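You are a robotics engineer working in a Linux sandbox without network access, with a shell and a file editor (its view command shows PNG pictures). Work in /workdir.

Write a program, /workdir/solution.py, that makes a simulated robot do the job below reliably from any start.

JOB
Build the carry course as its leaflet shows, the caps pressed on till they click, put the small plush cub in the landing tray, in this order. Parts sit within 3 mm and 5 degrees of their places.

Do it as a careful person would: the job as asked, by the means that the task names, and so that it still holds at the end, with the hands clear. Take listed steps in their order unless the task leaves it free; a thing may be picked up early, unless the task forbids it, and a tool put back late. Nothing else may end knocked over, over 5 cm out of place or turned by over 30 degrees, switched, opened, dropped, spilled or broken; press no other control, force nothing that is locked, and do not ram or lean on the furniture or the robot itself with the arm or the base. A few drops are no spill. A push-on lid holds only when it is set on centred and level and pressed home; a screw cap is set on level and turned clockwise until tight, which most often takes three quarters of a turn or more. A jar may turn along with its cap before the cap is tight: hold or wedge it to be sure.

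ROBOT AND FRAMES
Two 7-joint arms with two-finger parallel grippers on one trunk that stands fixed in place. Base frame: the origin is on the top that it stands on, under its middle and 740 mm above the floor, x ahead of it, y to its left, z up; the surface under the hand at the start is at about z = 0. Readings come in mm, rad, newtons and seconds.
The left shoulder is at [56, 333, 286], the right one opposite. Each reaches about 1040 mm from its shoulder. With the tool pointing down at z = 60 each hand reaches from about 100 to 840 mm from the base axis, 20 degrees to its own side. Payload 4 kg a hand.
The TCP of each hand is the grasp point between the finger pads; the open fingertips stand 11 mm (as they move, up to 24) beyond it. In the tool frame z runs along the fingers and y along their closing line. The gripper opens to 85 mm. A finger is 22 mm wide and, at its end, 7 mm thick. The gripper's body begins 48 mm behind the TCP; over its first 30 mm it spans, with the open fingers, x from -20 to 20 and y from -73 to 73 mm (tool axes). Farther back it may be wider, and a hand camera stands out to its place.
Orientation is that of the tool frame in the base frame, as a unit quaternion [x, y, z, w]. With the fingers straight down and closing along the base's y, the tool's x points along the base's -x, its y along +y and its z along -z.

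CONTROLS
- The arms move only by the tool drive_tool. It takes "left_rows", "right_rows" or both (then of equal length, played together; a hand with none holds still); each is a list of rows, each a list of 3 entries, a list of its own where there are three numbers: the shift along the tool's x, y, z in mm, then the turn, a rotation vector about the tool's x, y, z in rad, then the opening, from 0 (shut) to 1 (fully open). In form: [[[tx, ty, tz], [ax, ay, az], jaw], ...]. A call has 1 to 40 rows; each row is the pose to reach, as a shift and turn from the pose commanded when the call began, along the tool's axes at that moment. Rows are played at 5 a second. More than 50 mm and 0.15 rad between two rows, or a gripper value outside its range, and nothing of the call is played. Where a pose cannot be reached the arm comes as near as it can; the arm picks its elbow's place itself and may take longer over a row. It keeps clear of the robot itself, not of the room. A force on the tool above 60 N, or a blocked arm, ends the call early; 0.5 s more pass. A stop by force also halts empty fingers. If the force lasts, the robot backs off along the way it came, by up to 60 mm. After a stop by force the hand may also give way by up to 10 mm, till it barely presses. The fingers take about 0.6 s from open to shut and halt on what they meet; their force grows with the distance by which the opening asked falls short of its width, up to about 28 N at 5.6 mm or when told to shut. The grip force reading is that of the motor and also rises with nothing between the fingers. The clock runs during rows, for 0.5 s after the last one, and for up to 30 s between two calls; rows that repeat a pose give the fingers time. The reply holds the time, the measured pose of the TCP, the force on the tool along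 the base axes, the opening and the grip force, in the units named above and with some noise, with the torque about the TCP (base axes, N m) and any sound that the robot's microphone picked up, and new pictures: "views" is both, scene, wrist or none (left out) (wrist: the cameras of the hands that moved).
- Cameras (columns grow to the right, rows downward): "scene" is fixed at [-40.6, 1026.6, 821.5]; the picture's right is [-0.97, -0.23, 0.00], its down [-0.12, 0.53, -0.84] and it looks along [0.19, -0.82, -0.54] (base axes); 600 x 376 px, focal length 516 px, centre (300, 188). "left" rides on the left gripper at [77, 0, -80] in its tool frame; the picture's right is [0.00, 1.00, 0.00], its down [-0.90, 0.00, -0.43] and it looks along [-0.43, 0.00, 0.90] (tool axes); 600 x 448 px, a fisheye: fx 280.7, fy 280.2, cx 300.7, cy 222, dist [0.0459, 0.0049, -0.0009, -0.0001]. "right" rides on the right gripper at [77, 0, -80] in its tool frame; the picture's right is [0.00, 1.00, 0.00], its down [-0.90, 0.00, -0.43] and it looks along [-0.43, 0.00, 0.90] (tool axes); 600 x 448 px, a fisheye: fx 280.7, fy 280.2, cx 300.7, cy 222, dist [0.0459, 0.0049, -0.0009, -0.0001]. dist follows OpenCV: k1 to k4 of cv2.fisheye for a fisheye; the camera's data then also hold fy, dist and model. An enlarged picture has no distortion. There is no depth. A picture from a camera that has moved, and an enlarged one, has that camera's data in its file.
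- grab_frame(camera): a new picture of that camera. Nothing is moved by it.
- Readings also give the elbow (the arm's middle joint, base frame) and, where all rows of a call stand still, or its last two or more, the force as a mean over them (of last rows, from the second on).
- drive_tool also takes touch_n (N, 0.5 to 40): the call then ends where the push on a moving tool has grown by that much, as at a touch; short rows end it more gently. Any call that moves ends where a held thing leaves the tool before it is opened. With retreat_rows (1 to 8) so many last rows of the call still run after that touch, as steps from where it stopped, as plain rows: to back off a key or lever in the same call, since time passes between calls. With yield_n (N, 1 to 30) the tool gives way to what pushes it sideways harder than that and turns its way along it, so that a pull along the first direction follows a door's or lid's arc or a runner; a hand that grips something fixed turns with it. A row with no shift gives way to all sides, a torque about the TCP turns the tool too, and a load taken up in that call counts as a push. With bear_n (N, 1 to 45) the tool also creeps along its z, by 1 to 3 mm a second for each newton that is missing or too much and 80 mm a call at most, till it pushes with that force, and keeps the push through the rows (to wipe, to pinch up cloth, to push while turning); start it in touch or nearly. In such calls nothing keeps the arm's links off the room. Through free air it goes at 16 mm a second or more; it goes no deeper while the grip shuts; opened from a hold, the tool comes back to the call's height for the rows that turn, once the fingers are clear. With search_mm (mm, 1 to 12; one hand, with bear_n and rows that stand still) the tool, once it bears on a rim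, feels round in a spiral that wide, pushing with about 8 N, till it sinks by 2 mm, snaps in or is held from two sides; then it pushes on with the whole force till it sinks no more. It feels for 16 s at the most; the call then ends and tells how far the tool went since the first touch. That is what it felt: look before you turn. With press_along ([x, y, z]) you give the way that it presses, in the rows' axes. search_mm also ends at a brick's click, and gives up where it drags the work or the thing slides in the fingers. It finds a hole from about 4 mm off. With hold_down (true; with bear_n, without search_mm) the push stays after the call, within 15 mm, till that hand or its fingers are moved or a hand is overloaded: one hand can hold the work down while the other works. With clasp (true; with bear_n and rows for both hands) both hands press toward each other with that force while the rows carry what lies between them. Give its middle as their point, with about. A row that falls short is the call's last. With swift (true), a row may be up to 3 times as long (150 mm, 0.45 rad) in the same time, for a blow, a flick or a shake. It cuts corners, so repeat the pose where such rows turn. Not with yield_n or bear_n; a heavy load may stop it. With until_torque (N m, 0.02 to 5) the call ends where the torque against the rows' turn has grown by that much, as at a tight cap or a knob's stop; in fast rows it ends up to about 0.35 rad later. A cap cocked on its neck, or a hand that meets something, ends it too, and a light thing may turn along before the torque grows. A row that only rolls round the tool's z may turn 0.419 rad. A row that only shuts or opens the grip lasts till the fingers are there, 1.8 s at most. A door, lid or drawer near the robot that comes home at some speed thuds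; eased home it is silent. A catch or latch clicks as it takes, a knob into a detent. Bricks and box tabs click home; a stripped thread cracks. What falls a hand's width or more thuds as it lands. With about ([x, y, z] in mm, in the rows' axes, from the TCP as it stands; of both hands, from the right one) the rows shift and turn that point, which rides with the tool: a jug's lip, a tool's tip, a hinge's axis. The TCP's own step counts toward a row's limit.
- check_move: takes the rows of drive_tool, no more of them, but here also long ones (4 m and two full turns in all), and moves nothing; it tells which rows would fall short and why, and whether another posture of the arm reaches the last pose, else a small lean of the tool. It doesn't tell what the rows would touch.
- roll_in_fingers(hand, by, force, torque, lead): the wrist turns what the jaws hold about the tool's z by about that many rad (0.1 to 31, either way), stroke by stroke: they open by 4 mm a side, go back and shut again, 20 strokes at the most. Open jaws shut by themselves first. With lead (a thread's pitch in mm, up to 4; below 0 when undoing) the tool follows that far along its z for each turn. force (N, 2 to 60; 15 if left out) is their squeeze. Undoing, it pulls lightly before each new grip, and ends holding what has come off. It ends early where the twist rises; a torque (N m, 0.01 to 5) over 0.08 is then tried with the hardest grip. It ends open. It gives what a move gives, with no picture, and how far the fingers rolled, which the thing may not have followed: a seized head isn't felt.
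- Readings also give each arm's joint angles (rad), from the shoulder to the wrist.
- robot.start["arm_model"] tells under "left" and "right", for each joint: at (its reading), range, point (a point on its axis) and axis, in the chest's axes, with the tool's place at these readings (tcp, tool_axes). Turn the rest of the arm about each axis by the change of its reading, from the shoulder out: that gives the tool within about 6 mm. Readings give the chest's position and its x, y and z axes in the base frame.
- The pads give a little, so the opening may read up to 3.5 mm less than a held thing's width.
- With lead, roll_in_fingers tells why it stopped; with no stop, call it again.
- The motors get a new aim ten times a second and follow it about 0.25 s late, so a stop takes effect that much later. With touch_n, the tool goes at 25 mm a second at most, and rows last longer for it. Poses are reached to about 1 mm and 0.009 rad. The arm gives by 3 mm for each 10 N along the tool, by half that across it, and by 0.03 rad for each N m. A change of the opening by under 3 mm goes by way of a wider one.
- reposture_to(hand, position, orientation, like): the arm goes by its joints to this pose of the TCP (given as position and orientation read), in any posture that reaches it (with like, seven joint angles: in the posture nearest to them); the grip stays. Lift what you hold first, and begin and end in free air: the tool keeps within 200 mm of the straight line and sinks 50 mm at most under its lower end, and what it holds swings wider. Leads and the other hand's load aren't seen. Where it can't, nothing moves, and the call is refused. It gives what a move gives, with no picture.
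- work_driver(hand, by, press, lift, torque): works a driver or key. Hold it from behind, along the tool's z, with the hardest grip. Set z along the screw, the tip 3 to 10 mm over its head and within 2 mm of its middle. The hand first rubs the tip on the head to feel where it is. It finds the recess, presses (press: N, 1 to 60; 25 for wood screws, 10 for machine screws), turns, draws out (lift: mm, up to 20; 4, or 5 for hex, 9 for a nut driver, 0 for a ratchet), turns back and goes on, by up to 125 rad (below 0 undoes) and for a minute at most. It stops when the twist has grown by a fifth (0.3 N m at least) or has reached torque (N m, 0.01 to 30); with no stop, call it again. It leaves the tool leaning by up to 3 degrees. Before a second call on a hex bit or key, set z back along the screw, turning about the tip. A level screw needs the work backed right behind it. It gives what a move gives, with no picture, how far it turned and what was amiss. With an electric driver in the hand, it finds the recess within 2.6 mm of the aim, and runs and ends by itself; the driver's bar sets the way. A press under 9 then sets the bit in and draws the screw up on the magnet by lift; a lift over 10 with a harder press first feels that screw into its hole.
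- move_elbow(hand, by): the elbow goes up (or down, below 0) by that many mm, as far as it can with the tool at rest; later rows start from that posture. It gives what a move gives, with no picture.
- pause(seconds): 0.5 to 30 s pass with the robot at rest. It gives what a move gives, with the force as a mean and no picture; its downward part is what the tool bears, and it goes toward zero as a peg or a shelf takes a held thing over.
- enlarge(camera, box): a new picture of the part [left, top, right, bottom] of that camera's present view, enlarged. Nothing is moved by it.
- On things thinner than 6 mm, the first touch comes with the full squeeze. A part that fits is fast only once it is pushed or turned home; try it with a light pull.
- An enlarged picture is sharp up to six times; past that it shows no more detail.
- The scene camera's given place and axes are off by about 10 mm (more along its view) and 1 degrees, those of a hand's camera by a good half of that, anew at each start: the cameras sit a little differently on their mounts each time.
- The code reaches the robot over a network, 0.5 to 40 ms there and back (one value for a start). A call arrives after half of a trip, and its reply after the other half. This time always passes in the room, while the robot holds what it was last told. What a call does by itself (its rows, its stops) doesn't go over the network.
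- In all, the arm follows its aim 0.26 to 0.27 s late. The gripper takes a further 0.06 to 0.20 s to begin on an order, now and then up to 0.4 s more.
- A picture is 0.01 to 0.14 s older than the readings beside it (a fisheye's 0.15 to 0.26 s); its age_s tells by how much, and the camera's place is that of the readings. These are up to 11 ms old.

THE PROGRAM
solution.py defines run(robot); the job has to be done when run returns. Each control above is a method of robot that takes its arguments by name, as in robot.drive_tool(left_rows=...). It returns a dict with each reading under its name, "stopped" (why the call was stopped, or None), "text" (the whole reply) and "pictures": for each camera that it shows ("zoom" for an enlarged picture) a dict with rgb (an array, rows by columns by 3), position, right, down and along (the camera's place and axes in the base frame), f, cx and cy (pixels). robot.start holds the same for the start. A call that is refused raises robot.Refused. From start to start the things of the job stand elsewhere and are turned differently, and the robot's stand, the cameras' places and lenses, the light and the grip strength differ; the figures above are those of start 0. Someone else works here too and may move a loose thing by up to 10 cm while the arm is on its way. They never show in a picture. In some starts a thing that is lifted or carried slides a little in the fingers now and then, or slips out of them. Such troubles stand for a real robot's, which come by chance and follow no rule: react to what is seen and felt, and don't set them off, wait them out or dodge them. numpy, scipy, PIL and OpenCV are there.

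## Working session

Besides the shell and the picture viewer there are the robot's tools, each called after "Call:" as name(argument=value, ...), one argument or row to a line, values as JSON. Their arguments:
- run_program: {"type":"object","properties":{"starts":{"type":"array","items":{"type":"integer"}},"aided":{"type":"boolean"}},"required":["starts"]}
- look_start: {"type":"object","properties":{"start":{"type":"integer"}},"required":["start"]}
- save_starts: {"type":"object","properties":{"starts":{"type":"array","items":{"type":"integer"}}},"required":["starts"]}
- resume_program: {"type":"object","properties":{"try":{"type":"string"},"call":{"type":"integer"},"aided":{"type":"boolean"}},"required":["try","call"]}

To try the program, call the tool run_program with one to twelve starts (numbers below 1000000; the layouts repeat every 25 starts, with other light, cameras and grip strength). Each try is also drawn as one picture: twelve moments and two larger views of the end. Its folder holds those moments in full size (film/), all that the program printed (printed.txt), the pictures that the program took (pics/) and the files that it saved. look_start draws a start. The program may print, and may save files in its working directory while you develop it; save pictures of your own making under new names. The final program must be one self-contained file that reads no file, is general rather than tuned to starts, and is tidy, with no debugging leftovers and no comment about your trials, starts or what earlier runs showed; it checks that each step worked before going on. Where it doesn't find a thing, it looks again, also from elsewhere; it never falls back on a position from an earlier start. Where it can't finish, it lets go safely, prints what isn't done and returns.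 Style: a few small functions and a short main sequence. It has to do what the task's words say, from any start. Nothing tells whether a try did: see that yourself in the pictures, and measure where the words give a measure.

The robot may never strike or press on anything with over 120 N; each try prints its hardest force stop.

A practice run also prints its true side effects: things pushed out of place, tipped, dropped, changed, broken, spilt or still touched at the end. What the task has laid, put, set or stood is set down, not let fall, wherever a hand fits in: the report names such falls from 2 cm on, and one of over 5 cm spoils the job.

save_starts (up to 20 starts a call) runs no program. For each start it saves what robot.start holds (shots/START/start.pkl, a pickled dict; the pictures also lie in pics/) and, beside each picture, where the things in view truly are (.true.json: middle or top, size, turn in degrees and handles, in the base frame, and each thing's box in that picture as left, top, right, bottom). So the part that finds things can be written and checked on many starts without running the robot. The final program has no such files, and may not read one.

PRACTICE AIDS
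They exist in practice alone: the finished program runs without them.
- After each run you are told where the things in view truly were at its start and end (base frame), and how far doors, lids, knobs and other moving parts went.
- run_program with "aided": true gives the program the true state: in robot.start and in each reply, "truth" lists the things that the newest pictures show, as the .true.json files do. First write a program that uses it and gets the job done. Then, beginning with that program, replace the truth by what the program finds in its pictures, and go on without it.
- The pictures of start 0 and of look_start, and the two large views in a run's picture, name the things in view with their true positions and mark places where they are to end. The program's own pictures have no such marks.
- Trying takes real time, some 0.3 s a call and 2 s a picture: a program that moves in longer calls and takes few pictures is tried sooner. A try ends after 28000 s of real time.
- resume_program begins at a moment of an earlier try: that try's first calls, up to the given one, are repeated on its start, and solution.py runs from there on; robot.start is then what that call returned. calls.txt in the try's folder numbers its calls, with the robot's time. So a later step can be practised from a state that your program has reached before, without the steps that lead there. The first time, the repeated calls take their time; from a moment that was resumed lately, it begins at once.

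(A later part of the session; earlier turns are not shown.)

```bash
cd /workdir; sed -n '/\[472 /,/\[504 /p' runs/023_start134/log.txt | cut -c1-200; echo; grep -n "seated" runs/023_start134/log.txt | tail -3;  tac runs/023_start134/log.txt | sed -n '/seated (2[12].*,-12.*,1[4-7]/,/gripped/p' | tac | cut -c1-200 | tail -30; for r in runs/022*; do tac $r/log.txt | sed -n '/seated ([23][12].*,-12.*,1[4-7]/,/entry/p' | tac | cut -c1-150 | grep -v measure; done
```

```text
[472 704s] gripped (321.7,-435.4,34.6 y-106.5 t11.9) 2.8 40.1 0.21
[476 710s]    drive right {'touch_n': 8} [220.3, -198.3, 108.6] F [0.1, 0.3, -0.8] gap 2.8  
[478 711s] measure tray (218.1,-124.8,74.0 y90.1 t0.3) -> (217.8,-125.2,75.3 y91.1 t1.7) 0.85
[479 715s]    drive right {'touch_n': 6} [218.7, -198.6, 68.1] F [0.4, 0.0, -1.2] gap 2.8  
[480 716s] entry (219.7,-198.6,47.5 y178.9 t11.9) (219.0,-198.5,68.4 y178.9 t11.8)
[481 718s]    drive right {'touch_n': 6} [219.9, -198.8, 65.1] F [-0.5, 0.1, 1.3] gap 2.8 row 6 (right hand): the force on the tool changed by as much as was a 
[484 720s] measure tray (219.3,-125.0,41.2 y89.9 t0.6) -> (219.5,-124.9,42.2 y89.8 t0.5) 0.66
[485 722s]    drive right {'touch_n': 6} [219.3, -198.6, 67.6] F [0.2, -0.4, -0.7] gap 2.8  
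[485 722s] entry (219.7,-198.5,47.0 y179.0 t11.8) (219.3,-198.6,67.6 y178.8 t11.3)
[486 723s]    drive right {'touch_n': 6} [220.2, -198.5, 65.6] F [0.1, -0.8, 0.6] gap 2.8 row 6 (right hand): the force on the tool changed by as much as was a 
[489 725s] measure tray (220.1,-124.0,40.8 y89.4 t0.6) -> (219.9,-123.9,40.9 y89.4 t0.6) 0.65
[490 727s]    drive right {'touch_n': 6} [219.9, -198.6, 67.3] F [-0.6, -0.5, -1.1] gap 2.8  
[490 727s] entry (219.8,-198.7,46.7 y179.0 t11.9) (219.9,-198.6,67.3 y178.5 t11.4)
[491 729s]    drive right {'touch_n': 6} [219.0, -197.8, 65.3] F [0.5, 0.5, 1.7] gap 2.8 row 5 (right hand): the force on the tool changed by as much as was a 
[494 731s] measure tray (219.3,-126.0,40.7 y90.1 t1.1) -> (219.5,-125.8,40.7 y90.0 t1.1) 0.73
[495 732s]    drive right {'touch_n': 6} [220.6, -199.8, 67.5] F [-0.8, 0.1, -1.8] gap 2.8  
[497 734s] entry (220.6,-198.9,46.5 y179.0 t11.8) (220.7,-198.9,67.5 y179.1 t11.1)
[498 737s]    drive right {'touch_n': 6} [220.8, -199.1, 50.8] F [0.8, 0.5, 0.3] gap 3.2 row 10 (right hand): the force on the tool changed by as much as was  
[499 738s]    drive right {'touch_n': 12} [221.0, -199.1, 50.5] F [0.2, 1.0, 0.7] gap 3.2 row 3 (right hand): the force on the tool changed by as much as was a 
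[502 741s] measure tray (220.9,-124.9,42.6 y89.6 t0.4) -> (220.4,-124.9,41.5 y89.6 t0.5) 0.77
[503 743s]    drive right {'touch_n': 6} [220.2, -197.2, 66.1] F [0.6, -0.7, -1.0] gap 3.0  
[504 744s] entry (219.6,-198.0,46.0 y179.0 t11.3) (219.9,-198.7,65.8 y178.7 t11.4)

258:[446 668s] seated (161.3,-0.1,133.5 y179.8 t0.1)
644:[1097 1469s] seated (218.9,-123.7,15.3 y90.5 t0.4)
657:[1130 1523s] seated (219.0,-129.0,20.0 y-84.0 t0.0)
[1085 1452s] gripped (222.7,-425.4,35.6 y148.1 t23.9) 2.9 40.2 -0.3
[1089 1457s]    drive right {'touch_n': 8} [226.7, -198.9, 110.6] F [-1.0, -0.3, -1.7] gap 2.9  
[1091 1458s] measure tray (219.6,-125.3,75.2 y89.9 t0.1) -> (219.7,-125.4,74.4 y89.8 t1.6) 0.59
[1092 1462s]    drive right {'touch_n': 6} [224.3, -198.6, 74.7] F [-0.5, 0.1, -1.6] gap 2.9  
[1092 1462s] entry (224.8,-198.1,52.7 y179.8 t22.3) (224.3,-198.6,74.7 y179.6 t22.4)
[1093 1464s]    drive right {'touch_n': 6} [225.6, -198.2, 52.6] F [0.7, -0.9, 0.7] gap 2.9 row 11 (right hand): the force on the tool changed by as much as was  
[1097 1469s] measure tray (218.5,-124.7,16.0 y90.0 t0.0) -> (218.9,-123.7,15.3 y90.5 t0.4) 0.47
[1097 1469s] seated (218.9,-123.7,15.3 y90.5 t0.4)
[406 548s] entry (224.6,-199.0,51.8 y0.0 t12.7) (224.2,-199.0,72.5 y-0.1 t12.5)
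[407 551s]    drive left {'touch_n': 6} [224.2, -199.3, 54.3] F [-0.6, 0.3, 0.7] gap 3.0 row 11 (left hand): the force on the tool changed by as much 
[408 553s]    drive left {'touch_n': 12} [224.1, -199.3, 54.3] F [0.2, 1.1, 1.2] gap 3.0 row 6 (left hand): the force on the tool changed by as much a
[412 557s] seated (219.9,-125.4,16.3 y-90.1 t0.7)
[281 388s] entry (320.8,-198.7,53.8 y179.4 t2.4) (321.1,-199.0,75.3 y179.4 t2.4)
[282 391s]    drive right {'touch_n': 6} [321.2, -199.2, 54.7] F [0.1, 1.0, -1.7] gap 2.8 row 12 (right hand): the force on the tool changed by as muc
[286 395s] seated (321.0,-124.3,15.5 y-90.0 t0.5)
[296 402s] entry (320.9,-199.8,50.2 y179.6 t12.4) (320.6,-200.0,70.9 y179.3 t12.3)
[297 405s]    drive right {'touch_n': 6} [320.6, -199.3, 50.5] F [-0.2, 0.4, 1.0] gap 3.2 row 11 (right hand): the force on the tool changed by as muc
[301 409s] seated (320.5,-126.2,16.3 y90.1 t0.8)
[295 395s] entry (321.8,-199.2,49.3 y179.4 t1.3) (321.2,-199.4,69.7 y179.2 t1.4)
[296 398s]    drive right {'touch_n': 6} [321.7, -198.9, 49.6] F [-0.3, 1.1, -1.1] gap 3.4 row 11 (right hand): the force on the tool changed by as mu
[300 402s] seated (320.8,-124.5,14.4 y89.8 t0.6)
[287 379s] entry (320.8,-199.1,48.5 y179.8 t1.1) (320.4,-199.0,70.0 y179.5 t1.1)
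[288 382s]    drive right {'touch_n': 6} [320.4, -198.6, 49.7] F [-0.9, 0.4, -0.9] gap 2.6 row 11 (right hand): the force on the tool changed by as mu
[292 386s] seated (321.5,-125.0,15.6 y-89.7 t0.7)
[287 394s] entry (317.3,-198.7,50.7 y179.5 t1.3) (317.4,-198.6,70.7 y179.3 t1.3)
[288 397s]    drive right {'touch_n': 6} [317.2, -199.0, 52.1] F [1.7, 1.2, -1.0] gap 2.5 row 11 (right hand): the force on the tool changed by as muc
[292 401s] seated (318.7,-124.3,15.1 y89.7 t0.8)
[321 422s] entry (319.8,-199.3,47.6 y179.5 t1.2) (319.8,-199.0,67.6 y179.6 t1.4)
[322 424s]    drive right {'touch_n': 6} [320.5, -199.4, 48.4] F [0.0, 1.3, 0.1] gap 3.1 row 11 (right hand): the force on the tool changed by as much
[326 428s] seated (321.2,-125.2,15.5 y-90.2 t0.6)
[300 406s] entry (322.1,-199.0,47.6 y179.2 t12.4) (322.2,-199.0,68.6 y179.6 t11.6)
[301 409s]    drive right {'touch_n': 6} [322.2, -199.4, 49.5] F [-0.6, 0.6, 1.5] gap 2.6 row 11 (right hand): the force on the tool changed by as muc
[302 410s]    drive right {'touch_n': 12} [322.2, -199.4, 49.5] F [-0.7, -0.1, 0.4] gap 2.6 row 4 (right hand): the force on the tool changed by as mu
[306 414s] seated (319.7,-123.8,15.5 y89.9 t0.6)
```

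```bash
cd /workdir; cut -c1-200 runs/023_start111/log.txt | grep -E "!!!!|calib|chosen|shove|located cap|measure cap|entry|gripped|thud|left the|touch_n': 35|touch_n': 25" | sed -n '/located cap/,$p' | head -170
```

```text
[183 242s] located cap (397.4,219.6,1.2 y-0.0 t1.3) 0.81 (397.4,219.4,0.0 y-0.0 t0.0) 0.66
[183 242s] shove -4.66 (370.4,219.4,41.4 y180.0 t0.0) (425.4,219.4,41.4 y180.0 t0.0) False
[189 250s] measure cap (397.4,219.4,0.0 y-0.0 t0.0) -> (397.2,219.2,0.0 y-0.0 t0.0) 0.63
[193 260s]    drive left {'touch_n': 35} [386.8, 220.1, 45.3] F [0.4, -0.4, 1.1] gap 0.1 row 18 (left hand): the force on the tool changed by as much as was a 
[194 264s]    drive left {'touch_n': 35} [420.4, 220.2, 44.5] F [-3.1, 1.1, 7.9] gap 0.1  
[195 265s]    drive left {'touch_n': 35} [424.6, 219.5, 45.8] F [-4.8, -0.4, 12.2] gap 0.1  
[208 281s] located cap (465.2,-29.2,-0.2 y0.0 t0.4) 1.0 (465.2,-29.1,0.0 y-0.0 t0.0) 0.99
[209 281s] chosen left 7.37 (465.2,-29.1,28.0 y30.0 t0.0) (377.2,-0.8,161.0 y-180.0 t0.0) 37
[216 293s] measure cap (465.2,-29.1,0.0 y-0.0 t0.0) -> (465.3,-28.9,0.0 y-0.0 t0.0) 1.0
[220 298s] measure cap (465.3,-28.9,0.0 y-0.0 t0.0) -> (465.6,-28.4,0.0 y-0.0 t0.0) 0.79
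[221 299s] gripped (466.0,-28.5,28.0 y30.0 t0.2) 20.5 36.0 -0.33
[228 309s] measure cap (376.2,-0.5,171.7 y149.8 t0.2) -> (375.4,-0.8,173.4 y149.8 t1.1) 0.71
[229 311s] entry (377.2,-0.6,159.3 y-180.0 t0.9) (377.1,-1.3,175.5 y-180.0 t0.6)
[234 317s] measure cap (377.2,-0.8,133.0 y150.0 t0.0) -> (377.2,-1.2,133.3 y150.0 t0.2) 0.84
[246 330s] located cap (417.6,197.9,12.8 y23.2 t77.8) 1.0 (417.5,197.8,10.5 y24.2 t90.0) 0.78
[247 330s] chosen left 32.79 (447.2,211.1,26.6 y24.2 t44.0) (253.1,-14.8,165.6 y60.0 t46.0) 27
[254 340s] measure cap (417.5,197.8,10.5 y24.2 t90.0) -> (417.6,197.9,10.5 y23.8 t90.0) 0.78
[258 346s] measure cap (417.6,197.9,10.5 y23.8 t90.0) -> (417.8,198.2,10.5 y23.6 t90.0) 0.69
[259 347s] gripped (447.4,212.0,26.9 y23.7 t44.1) 18.3 35.9 0.81
[260 348s]    drive left {} [447.6, 211.0, 35.2] F [0.3, -0.5, 0.4] gap 0.0 row 4 (left hand): the held thing left the tool; the commanded pose i 
[260 348s] !!!! the cap is not in the fingers; trying again
[281 372s] located cap (416.7,188.1,10.9 y29.5 t80.9) 0.85 (416.6,188.2,10.5 y28.6 t90.0) 0.64
[282 372s] chosen left 32.42 (445.2,203.8,26.6 y28.6 t44.0) (253.1,-14.8,165.6 y60.0 t46.0) 27
[289 382s] measure cap (416.6,188.2,10.5 y28.6 t90.0) -> (416.6,188.4,10.5 y27.7 t90.0) 0.78
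[293 387s] measure cap (416.6,188.4,10.5 y27.7 t90.0) -> (416.7,188.6,10.5 y27.4 t90.0) 0.67
[294 388s] gripped (445.5,203.9,27.1 y27.7 t44.1) 18.8 36.1 0.4
[301 398s] measure cap (260.9,0.1,171.4 y59.8 t0.1) -> (261.4,1.1,171.0 y59.8 t0.5) 0.56
[302 399s] entry (252.6,-15.8,166.3 y60.0 t45.4) (252.5,-15.6,182.4 y59.9 t45.5)
[306 403s] measure cap (261.0,-1.6,153.6 y60.4 t0.5) -> (261.0,-0.8,153.8 y60.4 t0.3) 0.53
[307 404s] entry (252.6,-16.1,166.2 y59.9 t45.0) (252.4,-16.2,182.2 y60.3 t44.7)
[311 407s] measure cap (261.9,-1.4,154.6 y59.7 t0.3) -> (263.1,0.4,152.7 y59.7 t1.4) 0.83
[312 408s] entry (251.2,-18.5,167.1 y59.9 t46.1) (251.1,-19.0,182.9 y59.7 t46.0)
[316 412s] measure cap (260.7,-1.5,153.8 y59.8 t0.3) -> (260.9,-0.9,153.6 y59.8 t0.9) 0.89
[317 413s] entry (251.7,-19.7,166.8 y59.9 t47.1) (251.8,-19.5,181.4 y59.7 t46.9)
[321 417s] measure cap (261.5,-0.5,153.4 y59.9 t0.2) -> (261.2,-0.8,153.5 y59.9 t0.8) 0.81
[323 419s] entry (250.8,-18.8,166.8 y59.9 t47.7) (251.4,-19.1,182.6 y59.8 t47.5)
[327 423s] measure cap (260.8,-0.1,153.8 y59.9 t0.2) -> (260.9,0.2,153.8 y59.9 t0.4) 0.87
[329 425s] entry (249.5,-19.4,166.6 y59.8 t48.1) (249.5,-19.7,182.6 y59.8 t47.8)
[333 429s] measure cap (259.7,-0.5,152.9 y60.0 t0.3) -> (259.8,-0.7,152.7 y60.0 t0.6) 0.83
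[334 430s] entry (249.4,-20.6,166.5 y59.8 t48.4) (249.2,-21.0,181.7 y59.9 t48.3)
[338 434s] measure cap (259.0,-1.2,153.7 y60.1 t0.0) -> (258.6,-1.5,153.9 y60.1 t0.7) 0.79
[340 436s] entry (250.9,-21.0,165.9 y59.9 t49.2) (251.1,-21.2,181.5 y60.0 t49.3)
[344 440s] measure cap (260.9,-1.4,154.6 y60.1 t0.4) -> (261.2,-1.6,154.5 y60.1 t0.7) 0.8
[345 441s]    drive left {'touch_n': 6} [252.0, -19.1, 181.8] F [0.0, -0.1, -0.4] gap 0.2 row 2 (left hand): the held thing left the tool; the commanded pose i 
[345 441s] !!!! the cap is not in the fingers; trying again
[396 506s] located cap (265.6,7.1,151.3 y60.2 t14.0) 0.57 (263.1,1.4,133.0 y60.0 t0.0) 0.4
[399 511s] chosen left 4.69 (267.7,11.0,180.9 y60.2 t2.0) (264.1,-0.8,162.8 y-180.0 t12.0) 37
[405 518s] measure cap (265.6,7.1,151.3 y60.2 t14.0) -> (262.1,-0.1,151.3 y60.6 t14.0) 0.79
[405 518s] !!!! the cap is no longer where it was; trying again
[458 588s] located cap (262.3,-0.3,131.6 y60.0 t5.2) 0.54 (263.0,1.6,133.0 y60.0 t0.0) 0.4
[461 593s] chosen left 6.7 (263.2,2.1,159.5 y-179.9 t5.2) (261.2,-0.8,161.0 y-180.0 t0.0) 37
[467 598s] measure cap (262.3,-0.3,131.6 y60.0 t5.2) -> (262.0,-0.0,131.6 y60.0 t5.2) 0.33
[472 604s] measure cap (262.0,-0.0,131.6 y60.0 t5.2) -> (257.5,2.0,131.6 y60.0 t5.2) 0.09
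[472 604s] !!!! the cap is no longer where it was; trying again
[525 669s] located cap (265.6,7.0,150.8 y60.1 t13.9) 0.61 (263.1,1.4,133.0 y60.0 t0.0) 0.39
[528 674s] chosen left 4.72 (267.6,10.8,180.4 y60.1 t1.9) (264.1,-0.8,162.8 y-180.0 t12.0) 37
[534 681s] measure cap (265.6,7.0,150.8 y60.1 t13.9) -> (261.6,0.2,150.8 y60.1 t13.9) 0.79
[534 681s] !!!! the cap is no longer where it was; trying again
[587 747s] located cap (265.6,7.0,150.5 y60.3 t14.0) 0.6 (263.2,1.6,133.0 y60.0 t0.0) 0.42
[590 752s] chosen left 4.75 (267.5,10.9,180.0 y60.3 t2.1) (264.1,-0.8,162.8 y-180.0 t12.0) 37
[596 759s] measure cap (265.6,7.0,150.5 y60.3 t14.0) -> (261.7,0.2,150.5 y60.1 t14.0) 0.82
[596 759s] !!!! the cap is no longer where it was; trying again
[649 827s] located cap (265.5,7.4,151.5 y60.3 t14.9) 0.59 (262.9,1.6,133.0 y60.0 t0.0) 0.47
[652 832s] chosen left 7.07 (262.9,1.6,161.0 y-180.0 t0.0) (261.2,-0.8,161.0 y-180.0 t0.0) 37
[658 837s] measure cap (262.9,1.6,133.0 y60.0 t0.0) -> (263.3,1.2,133.0 y60.0 t0.0) 0.34
[663 844s] measure cap (263.3,1.2,133.0 y60.0 t0.0) -> (263.2,0.4,133.0 y60.0 t0.0) 0.29
[663 844s] !!!! the cap is no longer where it was; trying again
[666 848s]    drive left {'touch_n': 15} [262.5, 0.4, 210.1] F [-0.2, 0.0, -0.1] gap 50.8  thud
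[682 865s] located cap (313.1,62.9,22.4 y-0.0 t0.3) 0.62 (316.9,70.1,26.5 y-117.1 t90.0) 0.33
[683 865s] chosen left 21.62 (313.9,65.6,56.2 y-105.0 t11.8) (264.0,-1.6,166.8 y165.0 t12.0) 37
[689 873s] measure cap (313.1,62.9,22.4 y-0.0 t0.3) -> (313.7,63.9,22.4 y-0.0 t0.3) 0.51
[693 878s] measure cap (313.7,63.9,22.4 y-0.0 t0.3) -> (313.9,65.6,22.4 y-0.0 t0.3) 0.32
[694 880s] gripped (314.5,66.7,56.5 y-105.0 t11.9) 20.5 35.7 0.08
[700 888s] measure cap (260.7,-0.8,171.5 y-89.8 t0.2) -> (259.9,-0.9,171.1 y-89.8 t0.6) 0.37
[701 889s] entry (262.8,-1.2,167.8 y165.0 t11.4) (263.1,-1.4,185.7 y165.2 t11.5)
[705 892s] measure cap (261.1,-0.5,154.4 y-90.2 t0.4) -> (260.4,-0.7,153.6 y-90.2 t0.5) 0.33
[707 894s] entry (263.1,-1.5,168.6 y165.0 t10.9) (263.9,-1.6,186.0 y164.8 t10.9)
[711 897s] measure cap (260.9,0.2,153.8 y-89.8 t0.3) -> (258.5,0.1,152.9 y-89.8 t3.4) 0.67
[712 898s] entry (263.3,-1.6,169.5 y165.1 t7.8) (263.8,-1.4,186.3 y165.4 t8.0)
[716 902s] measure cap (260.9,0.0,153.4 y-90.3 t0.6) -> (260.0,0.7,152.9 y-90.2 t1.5) 0.66
[718 903s] entry (264.3,-1.2,170.4 y165.2 t6.3) (264.0,-1.3,186.5 y164.8 t6.4)
[722 906s] measure cap (261.6,-0.8,153.9 y-89.7 t0.3) -> (261.3,-0.4,153.5 y-89.7 t0.6) 0.6
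[724 908s] entry (263.6,-0.0,170.5 y165.2 t5.6) (263.4,-0.1,186.3 y165.5 t5.6)
[728 912s] measure cap (260.8,1.6,153.9 y-90.3 t0.3) -> (260.7,1.5,154.8 y-90.3 t0.2) 0.67
[730 914s] entry (262.1,-0.6,170.5 y165.2 t5.4) (262.1,-1.1,187.4 y164.9 t5.6)
[734 917s] measure cap (260.5,-0.2,154.0 y-89.8 t0.2) -> (260.2,-0.2,153.8 y-89.8 t0.2) 0.71
[735 918s] entry (262.1,-2.1,170.5 y165.2 t5.0) (262.0,-2.5,186.6 y165.4 t4.7)
[739 921s] measure cap (259.4,-1.4,153.1 y-89.8 t0.2) -> (259.5,-1.6,152.6 y-89.8 t0.5) 0.66
[741 923s] entry (263.4,-2.6,170.9 y165.3 t5.2) (263.0,-2.7,187.1 y165.5 t5.0)
[745 926s] measure cap (260.9,-1.7,153.4 y-90.3 t0.5) -> (260.7,-1.7,153.5 y-90.3 t0.7) 0.63
[747 928s] entry (265.0,-1.6,170.7 y165.3 t5.0) (265.5,-1.5,186.5 y165.0 t5.2)
[751 931s] measure cap (263.5,-0.2,153.3 y-89.9 t0.3) -> (263.2,-0.5,153.0 y-89.9 t0.5) 0.67
[753 933s] entry (263.7,0.1,171.0 y165.3 t4.9) (263.2,0.3,186.5 y165.4 t4.9)
[757 937s] measure cap (261.0,2.0,153.6 y-89.9 t0.2) -> (261.1,1.8,153.4 y-89.9 t0.2) 0.67
[758 938s] entry (261.6,-0.7,171.1 y165.3 t5.1) (261.5,-0.6,186.4 y165.4 t5.3)
[762 941s] measure cap (259.5,1.2,153.3 y-89.9 t0.2) -> (259.5,1.2,153.2 y-89.9 t0.3) 0.63
[764 943s] entry (261.6,-3.2,171.2 y165.3 t5.1) (261.8,-3.0,186.6 y165.4 t4.9)
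[768 946s] measure cap (258.0,-0.8,153.1 y-90.2 t0.3) -> (258.1,-0.9,153.5 y-90.2 t0.3) 0.66
[769 947s] entry (263.7,-4.0,171.2 y165.2 t5.1) (263.1,-3.9,186.9 y164.9 t5.4)
[771 950s] !!!! the cap does not go into its place; trying again
[775 953s] measure cap (262.7,-2.1,193.9 y-89.8 t0.2) -> (263.1,-2.3,193.9 y-89.8 t0.8) 0.73
[794 990s] located cap (174.6,0.6,5.7 y59.9 t4.0) 0.92 (172.1,-2.0,0.0 y60.0 t0.0) 0.6
[795 990s] chosen left 6.67 (174.9,-1.0,35.6 y59.9 t8.8) (264.1,-0.8,162.8 y-180.0 t12.0) 37
[802 1002s] measure cap (174.6,0.6,5.7 y59.9 t4.0) -> (174.8,0.9,5.7 y60.0 t4.0) 0.88
[807 1008s] measure cap (174.8,0.9,5.7 y60.0 t4.0) -> (174.7,0.9,5.7 y60.0 t4.0) 0.48
[808 1009s] gripped (175.5,-0.0,35.4 y59.9 t8.6) 20.6 35.2 -0.27
[815 1018s] measure cap (261.4,-0.9,172.4 y-180.0 t0.2) -> (261.4,-1.2,172.1 y-180.0 t0.2) 0.46
[816 1020s] entry (263.4,-0.8,162.8 y180.0 t12.0) (263.5,-0.7,180.8 y180.0 t12.1)
[820 1023s] measure cap (261.1,0.2,153.1 y180.0 t0.2) -> (261.0,-0.0,153.3 y180.0 t0.2) 0.51
[821 1024s] entry (263.3,-0.7,162.5 y180.0 t11.8) (263.4,-0.6,181.0 y180.0 t11.9)
[825 1028s] measure cap (260.8,-0.0,153.3 y179.8 t0.2) -> (260.5,-0.2,152.9 y179.8 t0.7) 0.51
[826 1029s] entry (263.5,-0.8,162.7 y-179.9 t11.5) (263.3,-0.2,181.1 y-180.0 t11.9)
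[830 1032s] measure cap (259.9,-0.3,153.1 y179.9 t0.2) -> (259.5,-0.3,152.6 y179.9 t0.3) 0.55
[831 1033s] entry (264.9,-0.8,163.2 y-179.9 t11.1) (263.7,-1.2,181.3 y180.0 t11.3)
[835 1036s] measure cap (262.3,-0.1,153.7 y179.8 t0.5) -> (261.0,-0.3,152.7 y179.8 t0.9) 0.6
[836 1037s] entry (264.7,0.1,164.3 y-179.8 t9.9) (265.1,0.2,180.8 y-179.6 t9.9)
[840 1040s] measure cap (261.0,1.1,153.1 y-179.8 t0.2) -> (259.7,1.2,152.8 y-179.8 t1.2) 0.74
[842 1042s] entry (264.0,-0.4,164.6 y-179.7 t8.5) (263.8,-0.1,181.0 y-179.6 t8.7)
[846 1046s] measure cap (260.6,0.7,154.0 y179.7 t0.2) -> (259.8,0.8,153.4 y179.7 t0.6) 0.67
[847 1046s] entry (264.3,-1.7,165.4 y-179.5 t7.8) (264.2,-1.8,181.4 y-179.8 t7.9)
[851 1050s] measure cap (260.0,-0.8,154.0 y-179.8 t0.1) -> (259.3,-0.8,153.1 y-179.8 t0.7) 0.64
[852 1050s] entry (265.8,-2.2,166.3 y-179.4 t7.1) (265.9,-1.8,182.9 y-179.2 t7.2)
[856 1054s] measure cap (260.3,-1.4,153.2 y-179.8 t0.3) -> (259.8,-1.5,153.6 y-179.8 t0.9) 0.79
[859 1057s] entry (267.7,-1.2,165.9 y-179.4 t6.5) (267.2,-1.1,181.4 y-179.3 t6.2)
[863 1060s] measure cap (263.5,0.2,153.9 y-179.9 t0.3) -> (263.4,0.1,153.4 y-179.9 t0.5) 0.71
[864 1061s] entry (266.4,0.6,166.3 y-179.4 t6.4) (266.2,1.0,182.6 y-179.3 t6.8)
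[868 1065s] measure cap (262.0,1.8,154.1 y179.6 t0.3) -> (261.8,1.8,154.2 y179.6 t0.3) 0.68
[869 1066s] entry (264.2,-0.4,166.5 y-179.4 t6.2) (263.8,0.3,182.3 y-179.8 t6.4)
[873 1069s] measure cap (258.7,0.7,153.4 y-179.9 t0.4) -> (258.5,0.7,153.1 y-179.9 t0.2) 0.67
[875 1071s] entry (264.8,-2.6,167.3 y-179.4 t6.0) (265.1,-2.2,183.1 y-179.3 t5.8)
[879 1074s] measure cap (259.9,-1.2,153.6 y-179.8 t0.3) -> (260.0,-1.2,153.2 y-179.8 t0.3) 0.69
[881 1076s] entry (267.1,-3.4,167.6 y-179.5 t6.0) (267.3,-4.0,182.7 y-179.3 t5.8)
[883 1079s] !!!! the cap does not go into its place; trying again
[887 1083s] measure cap (261.1,-3.1,193.9 y179.8 t0.3) -> (261.3,-3.2,194.3 y179.8 t0.0) 0.7
[906 1114s] located cap (175.6,-4.7,5.9 y59.9 t4.6) 0.9 (173.0,-7.0,0.0 y60.0 t0.0) 0.53
[907 1114s] chosen left 6.7 (176.2,-6.0,35.8 y59.9 t8.3) (264.1,-0.8,162.8 y-180.0 t12.0) 37
[914 1125s] measure cap (175.6,-4.7,5.9 y59.9 t4.6) -> (176.0,-4.5,5.9 y60.0 t4.6) 0.87
[919 1131s] measure cap (176.0,-4.5,5.9 y60.0 t4.6) -> (175.8,-4.6,5.9 y60.0 t4.6) 0.49
[920 1132s] gripped (177.7,-4.9,35.2 y60.1 t7.4) 20.3 35.5 -1.31
[927 1141s] measure cap (261.2,-1.4,171.7 y179.8 t0.1) -> (261.2,-1.6,171.6 y179.8 t0.3) 0.39
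[928 1143s] entry (262.7,-0.7,162.3 y-179.9 t11.9) (263.2,-0.7,180.6 y179.9 t11.8)
[932 1146s] measure cap (260.2,0.2,153.1 y-179.6 t0.2) -> (260.2,0.1,153.2 y-179.6 t0.1) 0.47
[933 1148s] entry (262.9,-0.7,162.1 y-179.9 t11.9) (262.8,-0.6,180.8 y-179.6 t12.0)
[937 1151s] measure cap (260.4,-0.4,153.7 y179.9 t0.1) -> (260.0,-0.6,153.0 y179.9 t0.5) 0.5
[939 1153s] entry (263.2,-0.7,162.7 y-179.9 t11.6) (263.1,-1.4,180.5 y179.8 t11.8)
[943 1156s] measure cap (259.9,-0.2,153.0 y-179.6 t0.2) -> (259.4,-0.6,152.3 y-179.6 t0.9) 0.5
[944 1157s] entry (264.6,-0.8,163.3 y180.0 t11.2) (263.3,0.3,180.8 y-179.5 t11.5)
[948 1160s] measure cap (261.5,-0.2,153.5 y179.8 t0.4) -> (260.7,-0.2,153.3 y179.8 t0.5) 0.51
[950 1162s] entry (264.2,0.3,163.5 y180.0 t10.5) (263.7,0.7,180.5 y179.7 t10.4)
[954 1165s] measure cap (260.4,1.5,153.4 y-179.8 t0.2) -> (260.0,1.3,152.9 y-179.8 t0.7) 0.66
[956 1167s] entry (263.1,-0.1,163.9 y-180.0 t10.0) (262.7,-0.2,180.6 y-179.7 t10.1)
[960 1170s] measure cap (259.3,0.5,153.0 y179.7 t0.5) -> (258.6,0.5,152.6 y179.7 t1.2) 0.71
[961 1171s] entry (263.4,-1.5,164.5 y-180.0 t9.3) (263.0,-0.9,180.7 y179.8 t9.7)
[965 1174s] measure cap (259.6,-0.9,153.1 y179.8 t0.2) -> (257.8,-1.5,152.7 y179.9 t2.8) 0.65
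[966 1175s] entry (264.7,-2.8,165.1 y-179.9 t6.9) (264.5,-3.6,180.6 y179.9 t6.7)
[970 1178s] measure cap (260.8,-1.0,152.8 y-179.7 t0.3) -> (259.8,-1.2,152.4 y-179.7 t1.3) 0.74
[972 1180s] entry (266.6,-1.7,166.0 y-179.8 t6.0) (266.3,-1.1,181.0 y-179.6 t6.2)
[976 1184s] measure cap (262.3,-0.1,154.3 y-179.7 t0.3) -> (261.5,-0.5,153.3 y-179.7 t0.9) 0.76
[977 1184s] entry (265.7,0.1,166.8 y-179.8 t5.6) (265.3,0.7,182.8 y-179.7 t5.4)
[981 1188s] measure cap (261.0,1.8,154.2 y-179.9 t0.2) -> (261.3,2.1,154.9 y-179.9 t0.9) 0.68
[982 1189s] entry (263.5,-0.4,166.6 y-179.7 t5.6) (263.7,-0.4,182.7 y-179.7 t5.4)
[986 1192s] measure cap (259.3,0.0,153.5 y-180.0 t0.3) -> (259.7,0.2,153.3 y-180.0 t0.6) 0.69
[987 1194s] entry (263.3,-2.8,166.6 y-179.7 t5.8) (262.8,-2.9,182.5 y-179.7 t6.0)
[991 1197s] measure cap (260.0,-1.0,152.7 y-179.9 t0.3) -> (259.6,-1.0,153.1 y-179.9 t0.7) 0.74
[993 1199s] entry (265.6,-3.7,166.3 y-179.7 t5.3) (266.1,-3.1,181.0 y-179.6 t5.5)
[995 1201s] !!!! the cap does not go into its place; trying again
[999 1205s] measure cap (260.5,-2.6,194.8 y-180.0 t0.5) -> (260.5,-2.8,194.1 y-180.0 t0.4) 0.77
[1006 1219s] !!!! Stopped: the cap could not be put in its place. Not done: cap, tray, cub
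```

```bash
cd /workdir; ls; ls dev; wc -l dev/p*.py; cat dev/build.sh; cat dev/p1_geometry.py dev/p2_things.py
```

```text
dev
dev_v2_backup
pics
runs
shots
solution.py
start0
v
ba.py
build.sh
cal0.pkl
cal1.pkl
col.py
core.py
dbg.py
ed.py
fk.py
lg.sh
m1.py
m2.py
m3.py
m4.py
p1_geometry.py
p2_things.py
p3_vision.py
p4_arm.py
p5_scene.py
p6_job.py
sheet.py
slips.py
t1.py
t11.py
t12.py
t13.py
t2.py
t3.py
t4.py
t5.py
t6.py
t7.py
t8.py
t9.py
x0.py
x1.py
x10.py
x2.py
x3.py
x4.py
x5.py
x6.py
x7.py
x8.py
  108 dev/p1_geometry.py
  218 dev/p2_things.py
  217 dev/p3_vision.py
  176 dev/p4_arm.py
  264 dev/p5_scene.py
  233 dev/p6_job.py
 1216 total
#!/bin/bash
# usage: build.sh [final]
cd /workdir
if [ "$1" = final ]; then cat dev/p[1-9]_*.py | grep -v '#D$' > solution.py
else (cat dev/p[1-9]_*.py; echo; cat dev/dbg.py $1) > solution.py; fi
python3 -c "import solution" && wc -l solution.py
"""Build the carry course (posts, crossbar, caps, tray) and put the plush cub in the tray.

Both hand cameras are first calibrated on the board. Each part is then found in a picture,
gripped where the hand has most room, measured again in the fingers, lowered by touch and
checked in its seat. Lengths are in mm and angles in rad. Poses are 4 x 4 matrices; a part's
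own frame lies in the middle of its underside, z up, x along its length.
"""
from contextlib import suppress
from dataclasses import dataclass
from functools import cache
from itertools import chain, islice, product

import cv2
import numpy as np
from numpy.linalg import inv, norm
from scipy.spatial.transform import Rotation


class Trouble(Exception):
    """A step did not work out."""


class Cramped(Trouble):
    """The fingers found no room beside a thing."""


# ---------------------------------------------------------------------------- geometry

def frame(place=(0, 0, 0), turn=(0, 0, 0)):
    pose = np.eye(4)
    pose[:3, :3] = cv2.Rodrigues(np.array(turn, float))[0]
    pose[:3, 3] = place
    return pose


def level(x=0, y=0, z=0, yaw=0):
    return frame((x, y, z), (0, 0, yaw))


def downward(x, y, z, yaw, tilt=0):
    """A tool pose with the fingers down, tilted about their closing line."""
    return level(x, y, z, yaw) @ frame(turn=(0, np.pi - tilt, 0))


def raised(pose, height):
    return level(z=height) @ pose


def backed(pose, distance):
    return pose @ level(z=-distance)


def apply(pose, points):
    return np.asarray(points, float) @ pose[:3, :3].T + pose[:3, 3]


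def offset(start, end):
    """The shift and the turn from one pose to another, in the first one's axes."""
    step = inv(start) @ end
    return step[:3, 3], Rotation.from_matrix(step[:3, :3]).as_rotvec()


def apart(one, other):
    return norm(one[:3, 3] - other[:3, 3])


def heading(pose):
    return np.arctan2(-pose[0, 1], pose[1, 1])


def wrapped(angle):
    return (angle + np.pi) % (2 * np.pi) - np.pi


def between(start, end, shift=40, turn=0.12):
    """Poses on the straight way to end, at most that far from each other."""
    way, swing = offset(start, end)
    count = int(max(norm(way) / shift, norm(swing) / turn)) + 1
    return [start @ frame(way * i / count, swing * i / count) for i in range(1, count + 1)]


def rings(profile, x=0, y=0):
    """Points on a turned body, given as (radius, height) pairs."""
    around = np.linspace(0, 2 * np.pi, 48, endpoint=False)
    return np.array([(x + r * np.cos(a), y + r * np.sin(a), z) for r, z in profile for a in around])


def block(xs, ys, zs, rounding=0):
    """Points on a block; its upright edges may be rounded off by that much more."""
    if not rounding:
        return np.array(list(product(xs, ys, zs)), float)
    return np.vstack([rings([(rounding, z) for z in zs], x, y) for x, y in product(xs, ys)])


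def solid(centre, half, radius=0, turn=(0, 0, 0)):
    """Something to keep clear of: a box that is swollen by radius."""
    return frame(centre, turn), np.array(half, float), radius


def room(poses, balls, solids):
    """How far a body of balls (x, y, z, radius) stays from the solids: a row for each of its poses."""
    places, halves, radii = (np.array(column) for column in zip(*solids))
    inward = (inv(places) @ np.array(poses)[:, None])[..., :3, :]
    beyond = abs(inward[..., :3] @ balls[:, :3].T + inward[..., 3:]) - halves[..., None]
    distance = np.sqrt((np.maximum(beyond, 0) ** 2).sum(2)) + np.minimum(beyond.max(2), 0)
    return (distance - balls[:, 3]).min(2) - radii


# ---------------------------------------------------------------------------- the things

@dataclass(eq=False)
class Kind:
    """What is known of one kind of thing."""
    name: str
    solids: list            # its bulk
    shapes: list = ()       # convex point clouds with their colours, for fitting its edges
    shows: float = 1        # the share of these edges that it does not hide itself
    sure: float = 0.45      # the share of them that has to be found
    mixups: list = ()       # how a fit of it may be off
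    patches: list = ()      # (colour, x, y, half length, half width, weight), seen from above
    patch_height: float = 0
    score: float = 0.5      # how well the patches have to match
    sight: float = 750      # from how far away it is looked for
    yaws: tuple = (0,)      # the turns in which the patches are tried
    rests: tuple = (level(),)   # how it may lie where the patches show
    holds: list = ()        # (x, y, yaw) of the fingers on it
    tip_heights: tuple = ()
    openings: tuple = ()
    shut: float = 0         # the opening that is asked for to hold it
    width: float = 0        # between the fingers that hold it
    release: float = 0      # the opening that lets it go in its seat
    depth: float = 0        # how far it slides into its seat
    sag: float = 0          # extra room under it, in case it slides down in the fingers
    alike: tuple = (0, np.pi)   # turns that leave it looking the same
    count: int = 1

    def points(self, pose):
        return apply(pose, np.vstack([cloud for cloud, _ in self.shapes]))

    def balls(self, pose):
        """Its bulk as balls (x, y, z, radius)."""
        balls = []
        for place, half, radius in self.solids:
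            spread = [np.linspace(-h, h, int(h / 8) + 1 + (h > 0)) for h in half]
            balls += [(*point, radius) for point in apply(pose @ place, block(*spread))]
        return np.array(balls)


@dataclass(eq=False)
class Thing:
    kind: Kind
    pose: np.ndarray
    seated: bool = False

    def solids(self):
        return [(self.pose @ pose, half, radius) for pose, half, radius in self.kind.solids]


def turns(step, start=0, end=360):
    return tuple(np.radians(np.arange(start, end, step)))


def lying(middle, radius, yaw):
    """A turned part on its side, its own x pointing down."""
    return level(yaw=yaw) @ frame((-middle, 0, radius), (0, np.pi / 2, 0))


ROUND = turns(30)


BOARD = Kind(
    "board",
    solids=[solid((0, 0, 8), (90, 210, 8))]
    + [solid((x, 0, 14), (0, 0, 14), 14) for x in (-58, 58)]
    + [solid((x, -125, 16), (0, 0, 15), 4) for x in (-66, 66)],
    shapes=[(block((-90, 90), (-210, 210), (16,)), None),
            (block((-42.2, 42.2), (63.2, 183), (16,), 14), "green"),
            (np.array([(-10.2, -28.5, 16), (10.2, -28.5, 16), (0, -45, 16)]), "dark")]
    + [(rings([(19.1, 16), (19.1, 17), (12.5, 40)], x), "dark") for x in (-58, 58)],
    patches=[("green", 0, 123, 54, 72, 0.6), ("wood", 0, -85, 88, 123, 0.6),
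             ("wood", -73, 123, 15, 85, 0.1), ("wood", 73, 123, 15, 85, 0.1),
             ("wood", -100, 0, 8, 210, -0.2), ("wood", 100, 0, 8, 210, -0.2)],
    patch_height=16, yaws=turns(5))

HOLDER = Kind(
    "post holder",
    solids=[solid((0, 0, 11), (60, 22, 11))],
    shapes=[(block((-60, 60), (-22, 22), heights), None) for heights in ((22,), (0, 22))],
    patches=[("wood", 0, 0, 58, 19, 1), ("wood", 0, -33, 58, 7, -0.5), ("wood", 0, 33, 58, 7, -0.5),
             ("wood", -70, 0, 6, 19, -0.2), ("wood", 70, 0, 6, 19, -0.2)],
    patch_height=19, yaws=turns(6, 0, 180))

LEAFLET = Kind(
    "leaflet",
    solids=[solid((48, 0, 133), (0, 225, 141), 5, (0, 0.35, 0)),
            solid((145, 0, 133), (0, 225, 141), 5, (0, -0.35, 0))],
    patches=[("white", 9, 0, 8, 205, 1), ("table", -12, 0, 9, 205, 0.3), ("white", -12, 0, 9, 205, -1),
             ("white", 9, -228, 8, 12, -0.2), ("white", 9, 228, 8, 12, -0.2)],
    yaws=turns(2, -44, 46))

BOOKS = [Kind(
    "book",
    solids=[solid((0, 0, 7), (146, 106, 7), 1)],
    patches=[(colour, -95, 0, 50, 90, 0.5), ("table", -95, 0, 50, 105, -0.5),
             ("table", -155, 0, 10, 105, 0.3), (colour, -155, 0, 10, 105, -0.3),
             ("table", -95, -115, 50, 10, 0.15), ("table", -95, 115, 50, 10, 0.15)],
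    patch_height=14, score=0.78, sight=600, yaws=turns(3, -21, 22)) for colour in ("dark", "white")]

POST = Kind(
    "post",
    solids=[solid((0, 0, 65), (0, 0, 58), 8)],
    shapes=[(rings([(7.2, 0), (8, 0.8), (8, 105.2)]), None), (rings([(7.9, 105.4)]), None),
            (rings([(3.95, 106), (3.95, 129), (3, 130)]), None)],
    sure=0.6,
    mixups=[level(0, y, 53 + z) @ frame((x, 0, 0), (0, pitch, 0)) @ frame(turn=(flip, 0, 0)) @ level(z=-53)
            for flip, y, z, (x, pitch) in product((0, np.pi), (0, -5, 5), (0, -8, 8, -16, 16),
                                                  ((0, 0), *product((-8, 8), (-0.15, 0.15))))],
    patches=[("steel", 0, 0, 54, 6, 1.3), ("steel", 0, -17, 50, 5, -0.6), ("steel", 0, 17, 50, 5, -0.6),
             ("steel", -85, 0, 12, 6, -0.3), ("steel", 85, 0, 12, 6, -0.3)],
    patch_height=10, sight=540, yaws=turns(4, 0, 180),
    rests=[lying(middle, 8, yaw) for middle in (48, 60) for yaw in (0, np.pi)]
    + [level(x) for x in (-54, -42, -30, 30, 42, 54)],
    holds=[(0, 0, yaw) for yaw in ROUND]
    + [(x, x * roll, roll + yaw) for x, roll in ((-8.5, 0), (-4.5, 0), (-7, -0.2), (-7, 0.2)) for yaw in (0, np.pi)],
    tip_heights=(72, 52, 32, 84, 8), openings=(38, 24), width=16, release=36, depth=24, sag=40, alike=ROUND, count=2)

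BAR = Kind(
    "crossbar",
    solids=[solid((0, 0, 6), (75, 11, 6))],
    shapes=[(block((-75, 75), (-11, 11), (0, 12)), "striped")]
    + [(block((14 * s, 40 * s), (-11, 11), (12,)), "white") for s in (-1, 1)]
    + [(rings([(4.5, 12)], x), None) for x in (-58, 58)],
    patches=[("red", x, 0, 13, 9, 0.25) for x in (-57, 0, 57)]
    + [("white", x, 0, 11, 9, 0.2) for x in (-27, 27)]
    + [("red", x, 0, 9, 9, -0.3) for x in (-27, 27)],
    patch_height=10, yaws=turns(5, 0, 180),
    holds=[(x, 0, yaw) for x in range(-45, 46, 15) for yaw in (0, np.pi)],
    tip_heights=(2, 5), openings=(38, 27), width=22, release=38, depth=25)

CAP = Kind(
    "cap",
    solids=[solid((0, 0, 11), (0, 0, 3), 11)],
    shapes=[(rings([(10.5, 0)] + [(4 + 6.5 * np.cos(a), 14.5 + 7.5 * np.sin(a)) for a in turns(15, 0, 91)]),
             "yellow")],
    patches=[("yellow", 0, 0, 8, 8, 1.2), ("yellow", 0, 0, 24, 24, -1)], patch_height=13,
    rests=[level()] + [lying(11, 10.5, yaw) for yaw in turns(45)],
    holds=[(0, 0, yaw) for yaw in turns(15)] + [(-6, 0, yaw) for yaw in (0, np.pi)],
    tip_heights=(4, 8), openings=(37, 27), width=21, release=37, depth=13, alike=ROUND, count=2)

TRAY = Kind(
    "tray",
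    solids=[solid((0, 0, 2), (75, 54, 2)), solid((0, 0, 2), (13, 79, 2))]
    + [solid((x, 0, 17), (1.5, 54, 17)) for x in (-73.5, 73.5)]
    + [solid((0, y, 17), (75, 1.5, 17)) for y in (-52.5, 52.5)],
    shapes=[(np.vstack([block((-65.3, 65.3), (-43.6, 43.6), heights, rounding)
                        for heights, rounding in (((0,), 6), ((4, 33.8), 10))]), "orange")]
    + [(block((-13, 13), (54 * s, 78.5 * s), (4,)), "orange") for s in (-1, 1)]
    + [(rings([(4.6, 4)], 0, y), None) for y in (-66, 66)],
    shows=0.65,
    patches=[("orange", 0, 0, 72, 51, 1.6), ("orange", 0, 0, 92, 70, -1)],
    patch_height=22, sight=540, yaws=turns(5, 0, 180),
    holds=[(x, y, yaw) for x in (-73.5, 73.5) for y in (0, -20, 20) for yaw in (-np.pi / 2, np.pi / 2)],
    tip_heights=(9,), openings=(26,), width=3, release=24, depth=18, sag=15)

CUB = Kind(
    "cub",
    solids=[solid((-5, 0, 22), (25, 5, 0), 27), solid((17, 0, 15), (5, 30, 0), 14)],
    patches=[("white", -27, 0, 18, 18, 0.5), ("blue", 15, 0, 11, 30, 0.7), ("white", 42, 0, 8, 17, 0.2),
             ("blue", -25, 0, 18, 30, -0.3), ("white", 15, 0, 11, 30, -0.5)],
    patch_height=28, score=0.8, sight=540, yaws=turns(6),
    holds=[(-12, 0, yaw) for yaw in (0, np.pi)], tip_heights=(8, 16), openings=(85, 68),
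    shut=22, width=22, release=64, depth=30)

# Places in the board's frame and in the holder's.
POST_SEATS = [level(x, 0, 16) for x in (58, -58)]
BAR_SEAT = level(0, 0, 121)
CAP_SEATS = [level(x, 0, 133) for x in (58, -58)]
TRAY_SEAT = level(0, -125, 16, np.pi / 2)
CUB_SEAT = raised(TRAY_SEAT, 4)
HOLDER_HOLES = [level(x, 0, 4) for x in (32, -32)]

# The robot's own columns, and its camera mast with foot and bracket.
ROBOT_SOLIDS = [solid((60, y, z), (0, 0, half), radius) for y in (-330, 330)
                for z, half, radius in ((80, 120, 48), (270, 20, 68))] + [
    solid((0, 0, 20), (0, 0, 20), 52), solid((-5, 0, 95), (78, 26, 16)),
    solid((-75, 0, 500), (0, 0, 420), 25, (0, -0.2, 0))]
TABLE = solid((0, 0, -50), (2000, 2000, 50))
CLUTTER = solid((0, 0, -36), (2000, 2000, 50))        # the height of what else may lie on it


WIDE_OPEN = 85
PALM = solid((0, 0, -98), (20, 73, 50))


@cache
def hand_balls(opening):
    """The hand and the wrist as balls in the tool frame, the bulky ones with a margin."""
    balls = [(0, 0, -95, 46), (0, 0, -130, 50), (0, 0, -170, 55), (0, 0, -215, 55), (0, 0, -260, 55),
             (0, 0, -310, 68), (85, 0, -93, 32), (55, 0, -105, 24), (-45, 0, -110, 36),
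             (60, -25, -160, 34), (60, 25, -160, 34)]
    for side in (-1, 1):
        pad = side * opening / 2
        for x, (z, thick) in product((-11, 0, 11), ((24, 7), (18, 12), (11, 13), (3, 15), (-5, 18), (-14, 22))):
            balls += [(x, pad, z, 0), (x, pad + side * thick, z, 0)]
        balls += [(0, pad + side * 14, -30, 20), (0, side * (40 + 0.15 * opening), -60, 25)]
    return np.array(balls, float)


def hand_shapes(gap):
    """The parts of the hand that its camera sees, as convex clouds in the tool frame."""
    tip = 23 - 12 * (gap / WIDE_OPEN) ** 3
    shapes = [block((-20, 20), (-45, 45), (-56, -78))]
    for side in (-1, 1):
        pad = side * (gap / 2 - 0.4)
        shapes += [block((-11, 11), (pad, pad + 8 * side), (tip, tip - 38)),
                   np.vstack([block((-11, 11), (pad + 2 * side, pad + 18 * side), (tip - 24, tip - 38)),
                              block((-18, 18), (12 * side, (45 + gap / 5) * side), (-56,))])]
    return shapes


def loaded_balls(kind, grip):
    """The same for a hand that holds a part."""
    return np.vstack([hand_balls(kind.width)] + [kind.balls(inv(grip) @ level(z=-z)) for z in {0, kind.sag}])
```

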